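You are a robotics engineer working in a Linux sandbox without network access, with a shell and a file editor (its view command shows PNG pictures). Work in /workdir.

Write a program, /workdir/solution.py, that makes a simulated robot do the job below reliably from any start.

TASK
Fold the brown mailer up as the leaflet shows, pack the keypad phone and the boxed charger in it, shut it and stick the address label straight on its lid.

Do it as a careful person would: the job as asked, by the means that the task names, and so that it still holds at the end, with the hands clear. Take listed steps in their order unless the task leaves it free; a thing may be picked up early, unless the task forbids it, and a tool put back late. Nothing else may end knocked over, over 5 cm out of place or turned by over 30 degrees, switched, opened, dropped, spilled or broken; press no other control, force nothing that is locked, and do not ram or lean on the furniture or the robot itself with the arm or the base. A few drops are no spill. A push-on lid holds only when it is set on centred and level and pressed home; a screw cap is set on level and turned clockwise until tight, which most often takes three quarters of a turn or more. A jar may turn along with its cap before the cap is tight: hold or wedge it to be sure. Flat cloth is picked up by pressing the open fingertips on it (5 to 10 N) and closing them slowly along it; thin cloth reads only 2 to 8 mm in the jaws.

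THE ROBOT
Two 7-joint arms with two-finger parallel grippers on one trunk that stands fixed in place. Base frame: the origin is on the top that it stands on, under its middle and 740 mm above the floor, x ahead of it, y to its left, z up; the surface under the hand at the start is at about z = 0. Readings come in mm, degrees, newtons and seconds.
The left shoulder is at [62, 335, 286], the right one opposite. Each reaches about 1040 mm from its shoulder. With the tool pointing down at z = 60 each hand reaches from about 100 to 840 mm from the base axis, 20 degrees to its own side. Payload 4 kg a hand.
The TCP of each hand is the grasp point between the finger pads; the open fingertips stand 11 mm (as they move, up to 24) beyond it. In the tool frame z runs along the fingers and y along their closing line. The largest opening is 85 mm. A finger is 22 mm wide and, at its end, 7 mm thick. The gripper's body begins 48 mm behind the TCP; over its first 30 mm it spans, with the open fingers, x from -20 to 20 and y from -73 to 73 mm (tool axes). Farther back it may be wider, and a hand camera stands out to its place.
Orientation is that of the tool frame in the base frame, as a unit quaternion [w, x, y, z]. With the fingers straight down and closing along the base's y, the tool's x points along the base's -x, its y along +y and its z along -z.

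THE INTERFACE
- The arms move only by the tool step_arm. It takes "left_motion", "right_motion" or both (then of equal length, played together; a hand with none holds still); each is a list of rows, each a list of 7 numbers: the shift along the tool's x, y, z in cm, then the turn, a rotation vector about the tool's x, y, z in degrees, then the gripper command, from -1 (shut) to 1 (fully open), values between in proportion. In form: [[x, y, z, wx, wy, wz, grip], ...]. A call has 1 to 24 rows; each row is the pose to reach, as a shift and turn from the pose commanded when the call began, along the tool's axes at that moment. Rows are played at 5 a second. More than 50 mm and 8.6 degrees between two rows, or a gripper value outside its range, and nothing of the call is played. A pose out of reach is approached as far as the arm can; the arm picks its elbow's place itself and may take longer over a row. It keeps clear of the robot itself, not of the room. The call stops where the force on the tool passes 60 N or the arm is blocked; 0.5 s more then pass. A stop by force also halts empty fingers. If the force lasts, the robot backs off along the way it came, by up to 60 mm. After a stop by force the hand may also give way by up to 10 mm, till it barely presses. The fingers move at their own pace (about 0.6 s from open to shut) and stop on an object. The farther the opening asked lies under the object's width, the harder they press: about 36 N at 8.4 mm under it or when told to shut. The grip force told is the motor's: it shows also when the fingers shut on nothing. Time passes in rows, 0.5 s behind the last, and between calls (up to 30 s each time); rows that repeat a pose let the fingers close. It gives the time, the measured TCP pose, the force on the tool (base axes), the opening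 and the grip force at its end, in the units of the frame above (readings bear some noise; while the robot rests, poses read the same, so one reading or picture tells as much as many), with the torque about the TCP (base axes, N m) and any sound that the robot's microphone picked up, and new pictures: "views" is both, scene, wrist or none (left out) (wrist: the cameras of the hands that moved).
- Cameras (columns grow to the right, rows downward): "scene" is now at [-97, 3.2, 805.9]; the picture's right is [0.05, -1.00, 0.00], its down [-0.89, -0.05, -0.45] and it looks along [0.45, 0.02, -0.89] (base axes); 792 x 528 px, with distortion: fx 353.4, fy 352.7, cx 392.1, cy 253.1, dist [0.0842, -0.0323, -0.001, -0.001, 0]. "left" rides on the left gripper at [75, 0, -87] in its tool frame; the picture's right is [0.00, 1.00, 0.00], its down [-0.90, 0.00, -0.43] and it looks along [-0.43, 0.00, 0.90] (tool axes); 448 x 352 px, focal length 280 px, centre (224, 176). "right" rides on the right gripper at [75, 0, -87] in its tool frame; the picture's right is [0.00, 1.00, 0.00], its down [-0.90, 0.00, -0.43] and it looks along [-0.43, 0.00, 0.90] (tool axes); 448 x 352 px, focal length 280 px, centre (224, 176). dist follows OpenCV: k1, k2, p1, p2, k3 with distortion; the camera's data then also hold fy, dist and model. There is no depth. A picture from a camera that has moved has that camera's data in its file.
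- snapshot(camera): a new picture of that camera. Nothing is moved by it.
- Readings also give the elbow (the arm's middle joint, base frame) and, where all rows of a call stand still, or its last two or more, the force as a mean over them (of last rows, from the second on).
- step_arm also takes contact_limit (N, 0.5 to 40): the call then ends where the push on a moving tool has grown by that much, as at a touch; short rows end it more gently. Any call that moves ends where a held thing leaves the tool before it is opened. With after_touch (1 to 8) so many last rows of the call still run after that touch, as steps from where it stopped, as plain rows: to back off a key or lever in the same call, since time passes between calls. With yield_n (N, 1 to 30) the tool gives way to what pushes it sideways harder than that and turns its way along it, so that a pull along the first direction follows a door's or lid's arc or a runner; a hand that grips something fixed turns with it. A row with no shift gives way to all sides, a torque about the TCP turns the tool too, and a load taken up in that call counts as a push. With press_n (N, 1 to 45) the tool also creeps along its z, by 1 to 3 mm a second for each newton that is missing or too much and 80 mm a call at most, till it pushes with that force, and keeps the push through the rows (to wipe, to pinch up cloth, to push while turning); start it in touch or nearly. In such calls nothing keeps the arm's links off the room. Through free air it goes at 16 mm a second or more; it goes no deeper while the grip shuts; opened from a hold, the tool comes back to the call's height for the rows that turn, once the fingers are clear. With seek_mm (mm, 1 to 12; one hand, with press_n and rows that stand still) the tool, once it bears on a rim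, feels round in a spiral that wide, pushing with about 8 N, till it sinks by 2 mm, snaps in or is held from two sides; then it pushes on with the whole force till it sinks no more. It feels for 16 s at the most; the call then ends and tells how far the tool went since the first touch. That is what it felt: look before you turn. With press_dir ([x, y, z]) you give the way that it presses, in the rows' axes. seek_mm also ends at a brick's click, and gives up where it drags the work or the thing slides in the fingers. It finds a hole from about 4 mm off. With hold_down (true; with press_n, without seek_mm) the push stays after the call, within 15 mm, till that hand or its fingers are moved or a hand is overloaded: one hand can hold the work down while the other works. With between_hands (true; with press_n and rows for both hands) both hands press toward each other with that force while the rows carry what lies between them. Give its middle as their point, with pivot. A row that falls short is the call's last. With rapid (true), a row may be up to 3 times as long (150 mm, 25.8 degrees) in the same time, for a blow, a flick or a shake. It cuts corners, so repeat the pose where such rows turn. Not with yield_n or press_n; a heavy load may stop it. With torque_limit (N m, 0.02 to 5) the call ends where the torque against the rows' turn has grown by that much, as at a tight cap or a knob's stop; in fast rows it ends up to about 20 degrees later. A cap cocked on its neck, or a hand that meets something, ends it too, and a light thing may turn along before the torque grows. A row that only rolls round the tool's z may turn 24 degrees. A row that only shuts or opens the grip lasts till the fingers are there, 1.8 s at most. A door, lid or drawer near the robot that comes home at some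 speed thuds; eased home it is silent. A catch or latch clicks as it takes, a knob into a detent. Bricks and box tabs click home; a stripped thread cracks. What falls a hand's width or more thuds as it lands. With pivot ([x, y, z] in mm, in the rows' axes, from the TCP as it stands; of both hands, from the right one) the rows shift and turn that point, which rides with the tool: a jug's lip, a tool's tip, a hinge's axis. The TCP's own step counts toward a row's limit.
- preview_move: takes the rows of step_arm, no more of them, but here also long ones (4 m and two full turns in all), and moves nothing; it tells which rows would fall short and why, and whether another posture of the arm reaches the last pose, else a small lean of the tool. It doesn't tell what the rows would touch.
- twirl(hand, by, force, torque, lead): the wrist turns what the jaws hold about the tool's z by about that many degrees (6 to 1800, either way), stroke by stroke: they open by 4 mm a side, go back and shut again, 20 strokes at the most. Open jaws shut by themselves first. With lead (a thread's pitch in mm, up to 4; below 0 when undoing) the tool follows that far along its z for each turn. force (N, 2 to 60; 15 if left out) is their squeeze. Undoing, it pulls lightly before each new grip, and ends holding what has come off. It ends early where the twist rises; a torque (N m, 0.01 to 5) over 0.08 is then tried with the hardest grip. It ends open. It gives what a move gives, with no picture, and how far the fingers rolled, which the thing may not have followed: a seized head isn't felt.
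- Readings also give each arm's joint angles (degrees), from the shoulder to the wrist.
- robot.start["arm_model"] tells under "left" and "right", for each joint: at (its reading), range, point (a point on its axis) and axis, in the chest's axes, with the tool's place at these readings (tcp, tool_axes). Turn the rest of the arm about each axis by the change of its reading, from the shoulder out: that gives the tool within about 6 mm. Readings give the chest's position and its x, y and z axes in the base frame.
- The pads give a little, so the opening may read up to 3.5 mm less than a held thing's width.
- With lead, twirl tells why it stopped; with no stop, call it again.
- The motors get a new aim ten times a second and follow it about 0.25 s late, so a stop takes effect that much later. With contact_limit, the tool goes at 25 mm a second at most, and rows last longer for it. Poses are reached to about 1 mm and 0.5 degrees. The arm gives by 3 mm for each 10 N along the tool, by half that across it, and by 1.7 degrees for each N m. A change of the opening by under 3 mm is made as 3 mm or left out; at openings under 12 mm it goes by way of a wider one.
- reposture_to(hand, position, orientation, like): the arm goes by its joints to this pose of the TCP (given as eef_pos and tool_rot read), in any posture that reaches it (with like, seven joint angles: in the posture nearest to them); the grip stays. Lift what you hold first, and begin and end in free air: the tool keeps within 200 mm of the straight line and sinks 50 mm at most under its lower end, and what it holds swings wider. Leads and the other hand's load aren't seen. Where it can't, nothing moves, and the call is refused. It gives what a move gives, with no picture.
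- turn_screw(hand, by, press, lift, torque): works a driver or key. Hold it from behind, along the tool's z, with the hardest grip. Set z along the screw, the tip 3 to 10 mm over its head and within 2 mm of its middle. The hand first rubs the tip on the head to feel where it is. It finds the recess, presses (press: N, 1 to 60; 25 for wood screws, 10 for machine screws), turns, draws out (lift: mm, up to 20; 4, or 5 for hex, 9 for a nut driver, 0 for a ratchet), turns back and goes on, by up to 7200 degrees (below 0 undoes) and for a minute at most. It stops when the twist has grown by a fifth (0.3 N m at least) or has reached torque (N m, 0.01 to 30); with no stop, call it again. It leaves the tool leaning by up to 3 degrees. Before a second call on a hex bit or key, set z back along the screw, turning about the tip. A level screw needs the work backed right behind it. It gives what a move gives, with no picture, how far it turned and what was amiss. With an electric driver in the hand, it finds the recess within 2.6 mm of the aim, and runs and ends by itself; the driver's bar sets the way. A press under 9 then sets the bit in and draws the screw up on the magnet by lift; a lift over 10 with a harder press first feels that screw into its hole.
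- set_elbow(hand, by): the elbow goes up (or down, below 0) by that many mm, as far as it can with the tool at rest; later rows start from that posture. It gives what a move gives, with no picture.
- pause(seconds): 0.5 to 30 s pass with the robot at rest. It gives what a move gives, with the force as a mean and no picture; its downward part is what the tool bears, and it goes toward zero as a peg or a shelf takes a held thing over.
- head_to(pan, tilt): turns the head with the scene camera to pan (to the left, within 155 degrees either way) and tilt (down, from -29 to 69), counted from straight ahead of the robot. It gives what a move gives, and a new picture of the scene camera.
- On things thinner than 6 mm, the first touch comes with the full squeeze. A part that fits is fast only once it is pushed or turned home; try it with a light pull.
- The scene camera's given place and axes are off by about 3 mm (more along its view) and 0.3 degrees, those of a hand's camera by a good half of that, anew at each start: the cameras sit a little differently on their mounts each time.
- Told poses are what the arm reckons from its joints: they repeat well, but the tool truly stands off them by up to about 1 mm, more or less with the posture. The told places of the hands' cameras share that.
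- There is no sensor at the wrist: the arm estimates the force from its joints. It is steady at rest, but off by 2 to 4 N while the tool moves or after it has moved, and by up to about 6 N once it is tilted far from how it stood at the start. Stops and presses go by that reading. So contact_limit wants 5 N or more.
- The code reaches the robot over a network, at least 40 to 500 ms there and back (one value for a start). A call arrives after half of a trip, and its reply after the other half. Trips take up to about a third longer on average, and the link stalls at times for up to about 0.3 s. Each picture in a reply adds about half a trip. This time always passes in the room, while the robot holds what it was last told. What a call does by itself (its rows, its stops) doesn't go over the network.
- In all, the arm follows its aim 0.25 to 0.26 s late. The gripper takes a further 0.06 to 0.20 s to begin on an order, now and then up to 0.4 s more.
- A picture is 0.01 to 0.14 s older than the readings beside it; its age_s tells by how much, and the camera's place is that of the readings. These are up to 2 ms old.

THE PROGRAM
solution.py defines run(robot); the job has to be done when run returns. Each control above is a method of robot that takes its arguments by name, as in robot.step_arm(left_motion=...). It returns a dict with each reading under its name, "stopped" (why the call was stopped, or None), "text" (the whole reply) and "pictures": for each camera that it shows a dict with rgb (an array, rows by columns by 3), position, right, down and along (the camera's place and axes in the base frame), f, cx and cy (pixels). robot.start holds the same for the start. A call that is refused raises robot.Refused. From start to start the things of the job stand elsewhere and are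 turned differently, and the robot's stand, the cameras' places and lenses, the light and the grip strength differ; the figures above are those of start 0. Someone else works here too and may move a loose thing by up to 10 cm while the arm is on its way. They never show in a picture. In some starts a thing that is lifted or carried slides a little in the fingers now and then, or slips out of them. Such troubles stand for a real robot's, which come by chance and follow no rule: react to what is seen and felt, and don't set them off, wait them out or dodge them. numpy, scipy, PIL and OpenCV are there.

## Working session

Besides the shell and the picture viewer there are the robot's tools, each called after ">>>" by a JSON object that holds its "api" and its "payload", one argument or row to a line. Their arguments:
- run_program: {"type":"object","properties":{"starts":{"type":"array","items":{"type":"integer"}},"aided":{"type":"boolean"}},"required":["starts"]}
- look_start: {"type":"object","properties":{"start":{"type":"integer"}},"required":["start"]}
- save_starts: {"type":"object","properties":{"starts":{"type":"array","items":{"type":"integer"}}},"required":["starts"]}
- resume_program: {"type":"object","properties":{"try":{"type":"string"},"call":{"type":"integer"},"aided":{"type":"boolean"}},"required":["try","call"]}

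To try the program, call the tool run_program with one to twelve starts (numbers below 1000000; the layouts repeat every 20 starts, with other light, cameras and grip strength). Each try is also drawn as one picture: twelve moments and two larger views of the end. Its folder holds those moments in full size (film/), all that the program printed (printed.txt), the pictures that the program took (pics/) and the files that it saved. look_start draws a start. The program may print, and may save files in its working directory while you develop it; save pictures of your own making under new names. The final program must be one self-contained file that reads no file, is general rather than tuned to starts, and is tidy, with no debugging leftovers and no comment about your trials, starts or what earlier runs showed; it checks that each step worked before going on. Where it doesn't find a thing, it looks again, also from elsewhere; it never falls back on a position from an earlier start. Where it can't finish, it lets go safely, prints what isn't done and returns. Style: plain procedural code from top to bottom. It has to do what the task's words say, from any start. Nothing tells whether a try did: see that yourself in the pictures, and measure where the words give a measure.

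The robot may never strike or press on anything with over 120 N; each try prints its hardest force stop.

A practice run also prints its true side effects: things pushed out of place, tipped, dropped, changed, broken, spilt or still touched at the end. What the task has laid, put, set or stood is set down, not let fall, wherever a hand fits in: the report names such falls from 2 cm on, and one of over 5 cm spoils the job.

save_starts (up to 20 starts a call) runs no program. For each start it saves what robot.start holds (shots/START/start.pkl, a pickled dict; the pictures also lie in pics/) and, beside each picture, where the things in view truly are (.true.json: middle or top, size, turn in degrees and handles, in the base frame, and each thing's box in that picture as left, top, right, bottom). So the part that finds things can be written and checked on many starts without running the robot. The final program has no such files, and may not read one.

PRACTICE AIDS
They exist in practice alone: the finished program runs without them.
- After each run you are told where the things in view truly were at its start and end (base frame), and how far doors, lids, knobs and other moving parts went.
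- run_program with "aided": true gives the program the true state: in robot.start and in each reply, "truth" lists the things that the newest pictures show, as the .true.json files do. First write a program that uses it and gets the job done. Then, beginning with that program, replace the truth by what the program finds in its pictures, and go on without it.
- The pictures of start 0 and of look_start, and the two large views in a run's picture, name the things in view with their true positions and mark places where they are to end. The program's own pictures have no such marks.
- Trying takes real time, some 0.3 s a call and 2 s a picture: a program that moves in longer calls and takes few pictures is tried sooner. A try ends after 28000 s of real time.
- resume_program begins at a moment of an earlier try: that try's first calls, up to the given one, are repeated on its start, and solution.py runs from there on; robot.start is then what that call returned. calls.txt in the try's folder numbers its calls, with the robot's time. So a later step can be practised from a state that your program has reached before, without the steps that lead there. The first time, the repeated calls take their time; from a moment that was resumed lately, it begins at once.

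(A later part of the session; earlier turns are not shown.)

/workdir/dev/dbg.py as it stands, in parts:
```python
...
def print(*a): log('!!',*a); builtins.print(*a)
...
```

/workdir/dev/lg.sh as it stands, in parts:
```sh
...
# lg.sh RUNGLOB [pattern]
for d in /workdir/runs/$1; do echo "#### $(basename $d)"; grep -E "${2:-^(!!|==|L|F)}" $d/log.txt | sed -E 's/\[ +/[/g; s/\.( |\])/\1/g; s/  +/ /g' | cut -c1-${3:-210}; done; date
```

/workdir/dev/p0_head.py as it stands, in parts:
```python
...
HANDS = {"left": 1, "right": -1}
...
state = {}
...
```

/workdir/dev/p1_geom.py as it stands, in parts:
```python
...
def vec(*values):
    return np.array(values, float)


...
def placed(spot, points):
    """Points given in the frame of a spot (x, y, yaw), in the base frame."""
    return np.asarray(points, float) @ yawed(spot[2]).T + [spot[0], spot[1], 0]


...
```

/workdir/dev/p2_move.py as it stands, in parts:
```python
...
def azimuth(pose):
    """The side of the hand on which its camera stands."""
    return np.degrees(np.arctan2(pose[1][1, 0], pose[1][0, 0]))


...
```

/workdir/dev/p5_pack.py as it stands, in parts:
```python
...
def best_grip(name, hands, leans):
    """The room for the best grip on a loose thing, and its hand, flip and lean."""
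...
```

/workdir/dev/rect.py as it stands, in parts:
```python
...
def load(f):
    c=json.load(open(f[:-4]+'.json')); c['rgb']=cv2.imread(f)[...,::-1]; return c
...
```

```bash
cd /workdir && for s in 150 152; do echo "## $s"; awk '/== STEP 7/{f=1} f' runs/053_start$s/log.txt | sed -E 's/\[ +/[/g; s/\.( |\])/\1/g; s/  +/ /g' | cut -c1-230 | head -44; done
```

```text
## 150
== STEP 7 placing the mailer after call 333
== slide [410 0 100]
m334 slide t621 L[39 32 222] F[1 1 0] w0.0 e47
m335 >slide t629 L~[592 88 231] F[0 -1 0] w0.0 e7
m336 >slide t630 R[-55 -54 222] F[-1 -2 -0] w29.9 e1
m337 >slide t632 R[-0 -59 222] F[-1 -0 -1] w29.9 e6
m338 >slide t634 R[-1 -58 85] F[-1 0 -0] w40.0 e9
L340 slide [452 -247 93] err[1.4 0.9 0.3] 89:0/74:2 A0.99 FW92 TF74/83 BW89 LFE90 LBE90 LOW84/90 LWT87/79 LIW92/100 LLW96 RFE90 RBE90 ROW92 RWT87 RIW92 RLW95/99 L-24
m341 pinch t636 R[-1 -54 29] F[0 0 -1] w40.0 e6
m342 pinch t637 R[-1 -54 27] F[0 -0 -2] w2.8 e6
m343 slide t640 R[255 -25 29] F[-0 -1 -2] w2.8 e9
m344 slide t641 R[0 -54 30] F[-0 -1 -2] w36.1 e10
m345 slide t642 R[-0 -58 100] F[-1 0 -1] w36.1 e10
L347 slide [410 2 100] err[0.4 1.5 -0.1] 80:0/88:1 A0.99 FW92 TF74/83 BW89 LFE90 LBE90 LOW84/90 LWT87/79 LIW92/100 LLW96 RFE90 RBE90 ROW93 RWT87 RIW92 RLW95/99 L-24
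== STEP 8 packing the phone after call 347
m348 pick t645 R[-1 -58 221] F[-2 0 0] w36.1 e10
m349 >pick t646 L[319 53 222] F[1 -1 1] w0.0 e5
m350 >pick t647 L[319 50 95] F[-1 -1 1] w76.8 e13
F351 pick phone [285 308 4] 0.24 79:0 err[0.7 1.2 -0.3]
m352 pick t649 L[326 87 45] F[1 -1 1] w76.8 e13
m353 pick t651 L[327 101 8] F[1 -1 2] w76.8 e10
m354 pick t652 L[327 101 8] F[0 -0 0] w47.1 e11
m355 pick t653 L[327 101 38] F[1 -1 -0] w47.1 e11
m356 park t654 R[-1 -58 236] F[-2 1 -2] w36.1 e9
m357 >put t655 L[327 101 240] F[0 -2 -0] w47.1 e2
m358 >put t657 L[497 -56 239] F[-1 -0 0] w47.1 e30
m359 >put t658 L[496 -56 33] F[-1 -0 0] w47.1 e41
m360 set_down t660 L[496 -56 8] F[-0 -1 4] w47.1 e41
m361 set_down t661 L[496 -57 11] F[0 -1 2] w67.6 e41
m362 put t662 L[496 -57 84] F[2 -1 0] w67.6 e38
m363 >fetch t669 R~[-323 138 232] F[-2 1 -2] w36.1 e7
m364 >fetch t670 R[-323 138 231] F[-2 1 -2] w0.0 e7
m365 >pick t671 L[496 -57 229] F[1 -0 -0] w67.6 e27
m366 >pick t672 L[493 -75 229] F[1 -0 -0] w67.6 e15
m367 >pick t673 L[493 -75 108] F[1 0 1] w77.3 e23
F368 pick phone [410 502 -1] 0.46 76:6 err[-0 2.3 0.3]
m369 pick t674 L[499 -56 48] F[-2 -2 2] w77.3 e25
m370 pick t677 L[499 -56 8] F[-1 0 3] w77.3 e21
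m371 pick t678 L[499 -56 8] F[-1 1 4] w47.1 e22
m372 pick t679 L[499 -57 38] F[-0 -0 -2] w47.1 e25
m373 pack_phone t680 R[-323 138 235] F[-1 0 -2] w0.0 e7
m374 >pack_phone t681 L[498 -56 238] F[-0 -1 -0] w47.1 e8
m375 >pack_phone t689 L~[121 -37 239] F[2 -1 0] w47.1 e1
m376 >pack_phone t690 L[122 -37 109] F[1 -1 1] w47.1 e7
## 152
== STEP 7 placing the mailer after call 391
== slide [395 0 90]
m392 slide t795 R[-57 -54 218] F[-1 1 0] w30.0 e7
m393 >slide t801 R~[-173 -69 231] F[-0 1 1] w30.0 e8
m394 >slide t802 R[-173 -69 231] F[-1 1 2] w0.0 e8
m395 >slide t803 L[-1 -59 216] F[-0 1 2] w0.0 e68
m396 >slide t805 L[0 -59 84] F[0 2 -0] w40.1 e78
L398 slide [315 -156 73] err[-1.6 0.6 -0.4] 103:0/106:1 A0.99 TF81/84 FW90 BW91 LFE90 LBE90 LOW90 LWT87/84 LIW92/96 LLW97 RFE90 RBE90 ROW93/90 RWT87 RIW92 RLW95/100 L-26
m399 pinch t807 L^[1 -60 85] F[-1 2 1] w40.1 e17
!! m399 pinch ['left hand out of reach, approached as far as the arm can: row 1']
m400 pinch t809 L[1 -54 29] F[1 2 -0] w40.1 e19
m401 pinch t810 L[1 -54 27] F[1 2 -0] w2.9 e18
m402 slide t814 L[188 -81 29] F[-0 1 2] w2.9 e27
m403 slide t816 L[-0 -54 30] F[-0 0 3] w36.0 e29
m404 slide t817 L[0 -59 100] F[2 -0 -2] w36.0 e29
L406 slide [394 -1 90] err[-2.3 0.3 0.2] 87:0/104:0 A0.99 TF81/84 FW90 BW91 LFE90 LBE90 LOW90 LWT87/84 LIW92/96 LLW97 RFE90 RBE90 ROW93 RWT87 RIW92 RLW95 L-26
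== STEP 8 packing the phone after call 406
m407 >pick t819 L[1 -60 216] F[2 1 0] w36.0 e26
m408 >pick t823 L~[436 14 216] F[1 1 3] w36.0 e4
m409 >pick t824 L[436 14 108] F[-1 3 1] w77.5 e4
F410 pick phone [372 442 146] 0.40 66:14 err[3 1 -4.2]
m411 pick t826 L[425 -4 48] F[1 2 2] w77.5 e5
m412 pick t828 L[426 -4 8] F[-1 -0 2] w77.5 e5
m413 pick t829 L[426 -4 8] F[-1 1 0] w48.0 e4
m414 pick t830 L[426 -4 38] F[-1 1 -0] w47.3 e7
m415 >pack_phone t832 L[426 -4 234] F[2 2 -1] w47.3 e4
m416 >pack_phone t835 L~[122 -37 233] F[3 1 -1] w47.3 e5
m417 >pack_phone t836 L[122 -37 109] F[0 0 0] w47.3 e6
L419 pack_phone [394 -1 90] err[-2.3 0.3 0.2] 97:58/104:0 A0.43 TF81/84 FW90 BW91 LFE90 LBE90 LOW90 LWT87/84 LIW92/96 LLW97 RFE90 RBE90 ROW93 RWT87 RIW92 RLW95/100 L-26
!! Trying again: the mailer is not where it was
m420 >put t838 L[122 -37 233] F[2 -1 2] w47.3 e3
m421 >put t840 L~[426 -5 233] F[-1 -1 1] w47.3 e5
m422 >put t842 L[426 -4 33] F[0 1 1] w47.3 e6
m423 set_down t844 L[426 -5 8] F[1 1 5] w46.8 e4
m424 set_down t845 L[426 -4 11] F[2 0 3] w67.7 e5
m425 put t846 L[426 -5 83] F[1 -1 -0] w67.7 e7
m426 withdraw t847 L[426 -5 88] F[1 -1 0] w82.3 e7
m427 withdraw t849 L[426 -5 163] F[0 1 1] w82.3 e5
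m428 >rest t850 L[426 -4 228] F[0 1 0] w82.3 e5
m429 >rest t856 L~[226 23 243] F[2 -0 3] w82.3 e8
m430 >rest t858 R[-225 24 232] F[2 0 1] w0.0 e3
m431 >rest t860 L[226 23 231] F[2 -0 2] w0.0 e8
L434 recover [394 1 90] err[-2.1 2 0.4] 143:0/136:0/106:1 A0.97 TF81/84 FW90 BW91 LFE90 LBE90 LOW90 LWT87/84 LIW92/96 LLW97 RFE90 RBE90 ROW93/90 RWT87 RIW92 RLW96/100 L-26
F437 seek phone [370 442 146] 0.55 76:1 err[-1 -1.1 0 ]
```

```bash
cd /workdir && for s in 155 165 167; do echo "## $s"; awk '/== STEP 6/{f=1} f' runs/053_start$s/log.txt | sed -E 's/\[ +/[/g; s/\.( |\])/\1/g; s/  +/ /g' | cut -c1-200 | grep -vE '^m[0-9]+ >' | head -13; done; echo; tail -22 runs/053_start157/log.txt | sed -E 's/\[ +/[/g; s/\.( |\])/\1/g; s/  +/ /g' | cut -c1-200
```

```text
## 155
== STEP 6 folding the other side after call 225
== slide [455 -240 90]
m226 slide t414 L[57 -54 210] F[-1 2 1] w30.0 e2
L234 slide [503 -125 90] err[0.3 -1.5 -0.5] 100:0/93:2 A0.98 TF83/76 FW90 BW89 LFE90 LBE90 LOW92 LWT88/81 LIW92/98 LLW96
m235 pinch t434 R[-0 -54 29] F[1 -0 0] w40.5 e13
m236 pinch t435 R[-0 -54 27] F[1 -0 0] w2.7 e13
m237 slide t438 R[-116 -7 28] F[2 0 -1] w2.7 e13
m238 slide t439 R[-0 -54 30] F[2 0 -1] w36.0 e13
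m239 slide t440 R[-1 -60 100] F[2 1 -1] w36.0 e15
L241 slide [455 -240 90] err[0.5 -2 -0.3] 90:0/99:0 A0.98 TF83/75 FW90 BW89 LFE90 LBE90 LOW92 LWT88/81 LIW92/98 LLW96
L248 fold_side [456 -239 90] err[1 -0.7 -0.1] 130:2/79:14/93:0 A0.97 TF83/75 FW89 BW88 LFE90 LBE90 LOW92 LWT88/81 LIW92/98 LLW96
m249 pinch t455 R[-32 -55 29] F[1 -1 0] w39.9 e16
m250 pinch t456 R[-32 -54 27] F[1 -1 1] w2.7 e15
## 165
== STEP 6 folding the other side after call 227
== slide [455 -45 90]
m228 slide t457 R[-174 61 228] F[-1 2 -1] w56.0 e9
L233 slide [458 -3 89] err[-1.2 -1.1 0.1] 91:0/118:1 A0.97 FW90 TF82/78 BW89 LFE90 LBE90 LOW90 LWT87/79 LIW92/100 LLW96
m234 pinch t463 L[-2 -55 35] F[-1 -2 0] w40.0 e30
m235 pinch t464 L[-2 -54 33] F[-2 -1 0] w2.9 e31
m236 slide t467 L[-43 -52 35] F[-1 1 -1] w2.9 e32
m237 slide t468 L[-2 -55 36] F[-0 0 0] w36.0 e31
m238 slide t469 L[-0 -60 105] F[-1 -2 -1] w36.0 e31
L240 slide [455 -45 90] err[-1 8 0] 1:70/85:33 FW90 TF82/67 BW89 LFE90 LBE90 LOW90 LWT87/79 LIW92/100 LLW96
!! Trying again: the mailer is not where it was
m241 withdraw t471 L[-1 -60 108] F[-0 -2 0] w49.9 e31
m242 withdraw t473 L[-0 -59 183] F[-0 -1 -1] w49.9 e28
## 167
== STEP 6 folding the other side after call 243
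== slide [365 315 90]
m244 slide t422 R[-180 62 227] F[-2 -1 3] w56.0 e13
L249 slide [349 275 101] err[-1.1 0.9 -0.1] 97:0/81:0 A0.99 FW90 TF85/81 BW88 LFE90 LBE90 LOW90 LWT87/79 LIW92/100 LLW95
m250 pinch t434 L[-0 -53 29] F[-1 -2 0] w40.0 e11
m251 pinch t435 L[-0 -53 28] F[-0 -3 -0] w2.9 e11
m252 slide t438 L[27 -77 29] F[-1 -0 -0] w2.9 e16
m253 slide t439 L[1 -54 30] F[-0 -1 1] w36.0 e17
m254 slide t440 L[0 -59 101] F[-1 -1 -0] w36.0 e18
L256 slide [365 315 90] err[-13 1 0] 8:94/16:57 FW90 TF85/67 BW88 LFE90 LBE90 LOW90 LWT87/79 LIW92/100 LLW95
!! Trying again: the mailer is not where it was
m257 withdraw t442 L[-0 -59 102] F[1 -1 0] w49.6 e18
m258 withdraw t443 L[0 -59 177] F[-2 -1 0] w49.6 e16

m36 let_go t83 R^[-30 28 6] F[3 5 26] w0.0 e39
!! m36 let_go ['right hand out of reach, approached as far as the arm can: row 1']
m37 let_go t84 R[-29 22 21] F[1 2 1] w0.0 e37
m38 raise_end t85 L[-29 -83 98] F[2 -1 0] w0.0 e1
L40 raise_end [398 -176 250] err[-1.8 0.6 -0.2] V0.98 105:9/63:0 A0.96 FW80
== STEP 2 raising the other end after call 40
== slide [395 -255 0]
m41 pick t101 L[-30 -84 104] F[2 -1 0] w0.0 e1
m42 >pick t102 L[-92 -86 121] F[-0 -2 1] w0.0 e7
m43 >pick t103 L[-154 -89 140] F[0 -1 1] w0.0 e12
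m44 >pick t104 L[-216 -92 158] F[1 -1 2] w0.0 e13
m45 >pick t105 L[-279 -93 176] F[1 -2 1] w0.0 e11
m46 >pick t107 L[-341 -96 194] F[1 -2 0] w0.0 e8
m47 >pick t108 L[-404 -98 213] F[-1 0 -0] w0.0 e4
m48 >pick t109 L[-465 -100 230] F[1 -2 1] w0.0 e1
m49 >pick t110 R[-29 20 106] F[0 0 2] w0.0 e31
m50 >pick t113 R[-265 -278 106] F[2 0 0] w0.0 e28
m51 >pick t115 R[-289 -311 105] F[0 0 1] w0.0 e25
!! m51 >pick ['right hand out of reach, approached as far as the arm can: row 1 (row 1: the arm would meet the other arm; short by 25.0 mm and 2.0 degrees)']
!! Trying again: a pose was out of reach
!! Trying again: there is no clear way for the arm
!! Stopped: there is no clear way for the arm Not done: raising the other end, raising the lid, folding the back wall, folding one side, folding the other side, placing the mailer, packing the phone, 
```

```bash
cd /workdir && grep -E "^(!! )?m2(2[0-9]|3[0-3]) " runs/053_start165/log.txt | sed -E 's/\[ +/[/g; s/\.( |\])/\1/g; s/  +/ /g' | cut -c1-200; grep -E "^ *(229|230|231) " runs/053_start165/calls.txt | cut -c1-250; grep -h "^!!" runs/05[03]*/log.txt | grep -v "Trying\|Stopped\|heard\|held thing" | sed -E 's/m[0-9]+//; s/[0-9.]+/N/g' | sort | uniq -c | sort -rn | head -20 | cut -c1-220
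```

```text
m220 fold_wing t440
m221 fold_wing t443 R[-174 62 114] F[0 2 -1] w56.0 e17
m225 fold_side t445 L[30 -55 33] F[0 0 -1] w2.9 e20
m226 fold_side t446 L[31 -55 34] F[1 1 -1] w29.9 e19
m227 fold_side t447 L[55 -55 100] F[-2 -1 -1] w29.9 e11
m228 slide t457 R[-174 61 228] F[-1 2 -1] w56.0 e9
m229 >slide t458 L[56 -55 209] F[-0 -0 -1] w29.9 e4
m230 >slide t459 L[1 -60 209] F[-0 -1 -2] w29.9 e25
m231 >slide t460 L[-1 -60 91] F[0 -1 0] w40.0 e28
229 458.2 s step_arm
230 459.3 s step_arm
231 460.5 s step_arm
     13 !!  fold_ear ['right hand out of reach, approached as far as the arm can: row N']
     13 !!  fold_ear ['left hand out of reach, approached as far as the arm can: row N']
     10 !!  raise_side ['left hand out of reach, approached as far as the arm can: row N']
      7 !!  slide ['left hand out of reach, approached as far as the arm can: row N']
      5 !!  hold ['left hand out of reach, approached as far as the arm can: row N']
      4 !!  withdraw ['the right upper arm leant on something, up to N N']
      4 !!  scoop ['left hand out of reach, approached as far as the arm can: row N']
      4 !!  roll_side ['right hand out of reach, approached as far as the arm can: row N']
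      4 !!  roll_side ['left hand out of reach, approached as far as the arm can: row N']
      4 !!  raise_side ['right hand out of reach, approached as far as the arm can: row N']
      3 !!  let_go ['left hand out of reach, approached as far as the arm can: row N']
      3 !!  hold ['right hand out of reach, approached as far as the arm can: row N']
      3 !!  fold_wing ['right hand out of reach, approached as far as the arm can: row N']
      3 !!  fold_wing ['left hand out of reach, approached as far as the arm can: row N']
      3 !!  >slide ['left hand out of reach, approached as far as the arm can: row N']
      3 !!  >fold_wing ['right hand out of reach, approached as far as the arm can: row N']
      2 !!  set_down ['left hand out of reach, approached as far as the arm can: row N']
      2 !!  roll_side ['stopped in row N (right hand): the force on the tool passed its limit at N N (the readings are from after the stop); the commanded pose is now the me']
      2 !!  roll_side ['stopped in row N (right hand): the force on the tool passed its limit at N N (the readings are from after the stop); the commanded pose is now the m']
      2 !!  raise_side ['the right upper arm leant on something, up to N N']
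```

```bash
cd /workdir && for s in 150 152 155 165 167; do echo "## $s"; grep -E "^(!! m[0-9]+ [a-z_>]+ \['stopped|m[0-9]+ fold_side .*w[23]\.|m[0-9]+ raise_side .*w[23]\.)" runs/053_start$s/log.txt | sed -E 's/\[ +/[/g; s/\.( |\])/\1/g; s/  +/ /g' | cut -c1-100 | head -14; done
```

```text
## 150
m154 fold_side t310 L[32 -55 27] F[5 3 13] w2.8 e12
m175 raise_side t342 L[33 -62 51] F[1 1 -0] w2.8 e15
m177 raise_side t345 L[31 -54 26] F[2 -1 10] w2.8 e10
!! m193 roll_side ['stopped in row 2 (right hand): the held thing left the tool; the commanded pose 
m217 fold_side t404 L[30 -55 33] F[2 1 0] w2.8 e8
m253 fold_side t468 R[-32 -54 28] F[-3 3 19] w3.2 e16
m281 raise_side t513 R[-33 -61 51] F[-1 2 -2] w2.8 e1
m284 raise_side t520 R[-32 -55 27] F[0 1 10] w2.8 e14
m331 fold_side t599 R[-31 -54 28] F[-2 1 -2] w2.8 e14
## 152
m195 fold_side t429 L[31 -55 28] F[2 3 20] w2.9 e42
m218 raise_side t469 L[33 -61 51] F[2 -2 0] w2.9 e16
m220 raise_side t473 L[31 -54 25] F[2 2 12] w2.9 e39
!! m235 roll_side ['stopped in row 2 (right hand): the held thing left the tool; the commanded pose 
m262 fold_side t544 L[31 -55 32] F[-1 -0 -2] w2.9 e34
m305 fold_side t638 R^[-32 -54 28] F[-0 1 1] w2.9 e51
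m306 fold_side t639 R[-32 -54 27] F[-3 2 34] w2.9 e54
m334 raise_side t685 R[-34 -61 51] F[1 2 2] w2.9 e6
m337 raise_side t690 R[-32 -54 25] F[1 0 21] w2.9 e107
m388 fold_side t770 R^[-31 -54 21] F[2 1 4] w2.9 e111
m389 fold_side t771 R[-32 -54 28] F[-0 -1 0] w2.9 e66
## 155
m160 fold_side t308 L[31 -55 28] F[2 4 12] w3.3 e11
m181 raise_side t340 L[33 -61 51] F[-1 2 -1] w2.7 e15
m183 raise_side t344 L[32 -54 27] F[3 3 10] w2.7 e11
!! m199 roll_side ['stopped in row 2 (right hand): the held thing left the tool; the commanded pose 
m223 fold_side t404 L[31 -55 34] F[-1 3 -2] w2.7 e12
m251 fold_side t457 R[-32 -54 27] F[0 3 17] w3.3 e15
m278 raise_side t498 R[-34 -62 51] F[1 -1 -0] w2.7 e1
m281 raise_side t504 R[-33 -55 26] F[0 2 12] w2.7 e13
!! m294 roll_side ['stopped in row 10 (left hand): the held thing left the tool; the commanded pose 
m319 fold_side t562 R[-32 -54 27] F[0 3 18] w3.3 e15
!! m331 roll_side ['stopped in row 3 (left hand): the held thing left the tool; the commanded pose i
## 165
m159 fold_side t333 L[32 -55 28] F[3 4 14] w2.9 e18
m182 raise_side t375 L[33 -61 50] F[-1 -0 0] w2.9 e17
m184 raise_side t378 L[31 -54 26] F[3 0 8] w2.9 e21
!! m199 roll_side ['stopped in row 2 (right hand): the held thing left the tool; the commanded pose 
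m225 fold_side t445 L[30 -55 33] F[0 0 -1] w2.9 e20
m258 fold_side t501 R[-32 -55 27] F[-1 3 18] w3.2 e21
m284 raise_side t544 R[-33 -61 51] F[1 2 -2] w2.9 e11
m287 raise_side t550 R[-31 -55 26] F[-3 1 9] w2.9 e20
!! m299 roll_side ['stopped in row 10 (left hand): the held thing left the tool; the commanded pose 
m324 fold_side t608 R[-32 -55 27] F[-4 3 15] w2.9 e19
!! m331 roll_side ['stopped in row 10 (left hand): the force on the tool passed its limit at 65 N (t
!! m332 roll_side ['stopped in row 6 (left hand): the force on the tool passed its limit at 61 N (th
!! m335 roll_side ['stopped in row 2 (left hand): the held thing left the tool; the commanded pose i
## 167
m154 fold_side t285 L[32 -54 28] F[-0 0 21] w3.2 e28
m192 raise_side t334 L[33 -62 51] F[-1 -2 0] w2.9 e5
m195 raise_side t339 L[32 -54 26] F[0 -0 15] w3.2 e25
!! m216 roll_side ['stopped in row 2 (right hand): the held thing left the tool; the commanded pose 
m241 fold_side t411 L[32 -54 32] F[0 -2 -1] w2.9 e23
m289 fold_side t505 R[-31 -54 28] F[-3 1 13] w3.2 e10
m312 raise_side t538 R[-33 -61 51] F[-0 -2 1] w2.9 e25
m315 raise_side t543 R[-31 -54 27] F[-4 -1 11] w2.9 e8
m350 fold_side t603 R[-30 -55 28] F[-4 1 13] w2.9 e8
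!! m360 roll_side ['stopped in row 12 (left hand): the held thing left the tool; the commanded pose 
```

```bash
cd /workdir && cat tmp/dry.py; cat tmp/dryall.sh; grep -E "^F" runs/053_start157/log.txt | cut -c1-120; tail -5 runs/053_start157/calls.txt; cat runs/053_start157/printed.txt | tail -5
```

```text
exec(open('/workdir/tmp/off.py').read())
import sys,inspect,builtins
LABS=[(132,-198,-117),(433,-237,-90),(438,-312,-63),(252,-378,-67),(351,-319,-78),(240,-131,-54),(191,-515,-89),(158,-158,-157),(288,-317,-65),(436,-305,-102),(202,-310,-57),(432,-353,-67),(435,-404,-99),(395,-414,-92),(422,-349,-77),(249,-249,-86),(179,-230,-118),(352,-510,-68),(240,-404,-70),(203,-204,-124)]
LOW={'call','move','fly','swing','cross','fly_if_apart','travel','pause','<lambda>','<genexpr>','who','account','approach','make_way','pinch'}
def who():
    f=sys._getframe(); tr=''
    while f.f_code.co_name in LOW:
        if f.f_code.co_name=='travel': tr='>'
        f=f.f_back
    return tr+f.f_code.co_name
W={}; OUT=[]
class Rd(dict):
    def __getitem__(o,k):
        h,what=k.split('_',1)
        if what=='elbow': return posture(h,*aim(h)[:2])[1]
        if what=='force': return [0,0,35]
        if what=='width': return max(aim(h)[2],3)+(7 if state['load'] in SIZES else 0)
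def account(poses):
    ps={h:stacked(poses[h]) if h in poses else aim(h) for h in HANDS}
    w=who(); sol=furniture(feeder='peel_label' not in w)
    for h in poses:
        c,r,m=body(h,ps[h]); parts={'j':m.min(),**{'WLPpbbF'[-len(sol)-(len(sol)<7):][i] if len(state['walls'])==3 else 'w':(distance(c,[s])-r).min() for i,s in enumerate(sol)},'h':clearance(ps,[],only='x').min()}
        k=min(parts,key=parts.get); key=(w,h[0]+k)
        W[key]=min(W.get(key,99),parts[k])
def call(control,**k):
    if control=='step_arm':
        poses={}
        for h in HANDS:
            if h+'_motion' in k:
                p,R,_=aim(h); poses[h]=[(p+R@vec(*r[:3])*10,R@Rotation.from_rotvec(np.radians(r[3:6])).as_matrix(),0) for r in k[h+'_motion']]; n=len(poses[h])
        account(poses); state['t']+=n*.2+.9
    elif control=='reposture_to':
        h=k['hand']; w,x,y,z=k['orientation']; b=(vec(*k['position']),Rotation.from_quat([x,y,z,w]).as_matrix(),0)
        account({h:list(zip(*pose_of(h,np.linspace(posture(h,*aim(h)[:2])[0],posture(h,*b[:2])[0],14)),[0]*14))}); state['t']+=4
    elif control=='pause': state['t']+=k['seconds']
    return {'stopped':None,'text':''}
def measured(h): return aim(h)[:2]
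def look(*c): state['t']+=.5*len(c); return []
def check(c,m):
    if not c and 'clear way' in m: OUT.append('NOWAY:'+who())
def fit_mailer(v,s=0,proof=0): state['folds'].update(state['pending']); state['pending']={}
def search_mailer(v): pass
def find_mat(v): return [TRUE['mat']]
def find(name,views,centre,extent,solids=()):
    if name=='mat': return TRUE['mat']
    if name=='stuck label': return state['box']
    if name in SIZES and extent==(48,48): return (*placed(state['box'],[0,28 if name=='phone' else -20,0])[:2],state['box'][2])
    return TRUE[name]
def peel(*a,_p=peel): _p(*a); return True
def park(name,k,_p=park):
    _p(name,k); TRUE[name]=state[name]; OUT.append(f'park {name} {state["source"][0]} {vec(*state[name]).round()}')
def slide(g,*a,_p=slide): OUT.append(f'S{vec(*g).round().astype(int)}'); _p(g,*a)
def dry(s,true=None):
    global TRUE
    st=pickle.load(open(f'/workdir/shots/{s}/start.pkl','rb')); T=truth(s); W.clear(); OUT.clear(); t0=time.time()
    for f in glob.glob(f'/workdir/runs/0[0-9][0-9]_start{s}/look*.pkl'):
        for e in pickle.load(gzip.open(f)).get('truth') or []: T.setdefault(e['name'],e)
    TRUE={'mat':MATS[s],'label':LABS[s]}
    for n,k in (('phone','keypad phone'),('charger','boxed charger')):
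        if k not in T: OUT.append('?'+n)
        TRUE[n]=tsp(T,k) if k in T else (450,480+60*(n=='phone'),0)
    TRUE.update(true or {})
    state.clear(); state.update(reading=Rd(),folds={},pending={},packed=[],load=None,clicks=0,t=0,box=tsp(T,'brown mailer'))
    state['aim']={h:(vec(*st[h+'_eef_pos']),Rotation.from_quat(np.roll(st[h+'_tool_rot'],-1)).as_matrix(),85) for h in HANDS}
    for name,step in STEPS: step()
    print(s,f"t{state['t']:.0f} cpu{time.time()-t0:.0f}",' '.join(OUT),'lay',*state['lay'],'|',' '.join(f'{w}:{k}{v:.0f}' for (w,k),v in W.items() if v<8),flush=True)
if __name__=='__main__':
    for s in sys.argv[1:]: dry(int(s))
cd /workdir; (python tmp/dry.py 0 2 4 6 8 10 12 14 16 18 > tmp/o0 2>&1 & python tmp/dry.py 1 3 5 7 9 11 13 15 17 19 > tmp/o1 2>&1; wait); cat tmp/o0 tmp/o1 | sed -E 's/\[ +/[/g; s/\.( |\])/\1/g; s/  +/ /g' | sort -n
F12 seek label [ 352. -502. 292.] 0.24 30:4 err[ 0.1 8. -0.3]
F15 seek phone [157. 211. 18.] 0.37 26:0 err[3.1 1.7 0.5]
F18 seek charger [118. -7. 61.] 1.25 56:0 err[ 0.1 0.2 -1.7]
47 107.7 s step_arm
48 108.7 s step_arm
49 110.0 s step_arm
50 112.9 s step_arm
51 114.8 s step_arm
Trying again: a pose was out of reach
Trying again: there is no clear way for the arm
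Stopped: there is no clear way for the arm. Not done: raising the other end, raising the lid, folding the back wall, folding one side, folding the other side, placing the mailer, packing the phone, packing the charger, shutting the lid, laying the label, pressing the label, clearing the hands.
```

```bash
cd /workdir && cat > tmp/t1.py <<'E'
exec(open('/workdir/tmp/off.py').read())
n,s=pickle.load(open('/workdir/runs/053_start157/state2.pkl','rb')); state.update(s)
print(vec(*s['box']),vec(*s['phone']),vec(*s['charger']),vec(*s['label']),[ (a[0],azimuth(a)) for a in s['aim'].values()])
for h in HANDS: print(h,best_grip('phone',[h],(0,-20,20,-35,35)),best_grip('charger',[h],(0,-20,20,-35,35)))
print(placed(s['box'],[(-465,-100,230),(-265,-278,106),(-289,-311,105)]))
E
python tmp/t1.py; python - <<'E'
import cv2
im=cv2.imread('/workdir/runs/053_start157/film.png'); print(im.shape); h,w=im.shape[:2]
cv2.imwrite('/workdir/tmp/a.png',cv2.resize(im[int(h*0.55):],None,fx=0.8,fy=0.8,interpolation=cv2.INTER_AREA))
E
```

```text
[ 398.2 -176.4  249.8] [157.1 210.7  18.5] [118.1  -6.8  61.3] [ 352.1 -502.   291.7] [(array([ 321.9, -116.3,  120. ]), np.float64(-21.334869176872175)), (array([ 434.5, -166.4,   41.3]), np.float64(12.0887456065492))]
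left (np.float64(10.308456662715514), 'left', 0, -35) (np.float64(40.716613771051755), 'left', 180, -20)
right (np.float64(28.866027205959483), 'right', 0, -35) (np.float64(32.78927681666419), 'right', 180, -20)
[[464.7 294.6 230. ]
 [228.6 168.2 106. ]
 [205.9 202.1 105. ]]
(1000, 1280, 3)
```

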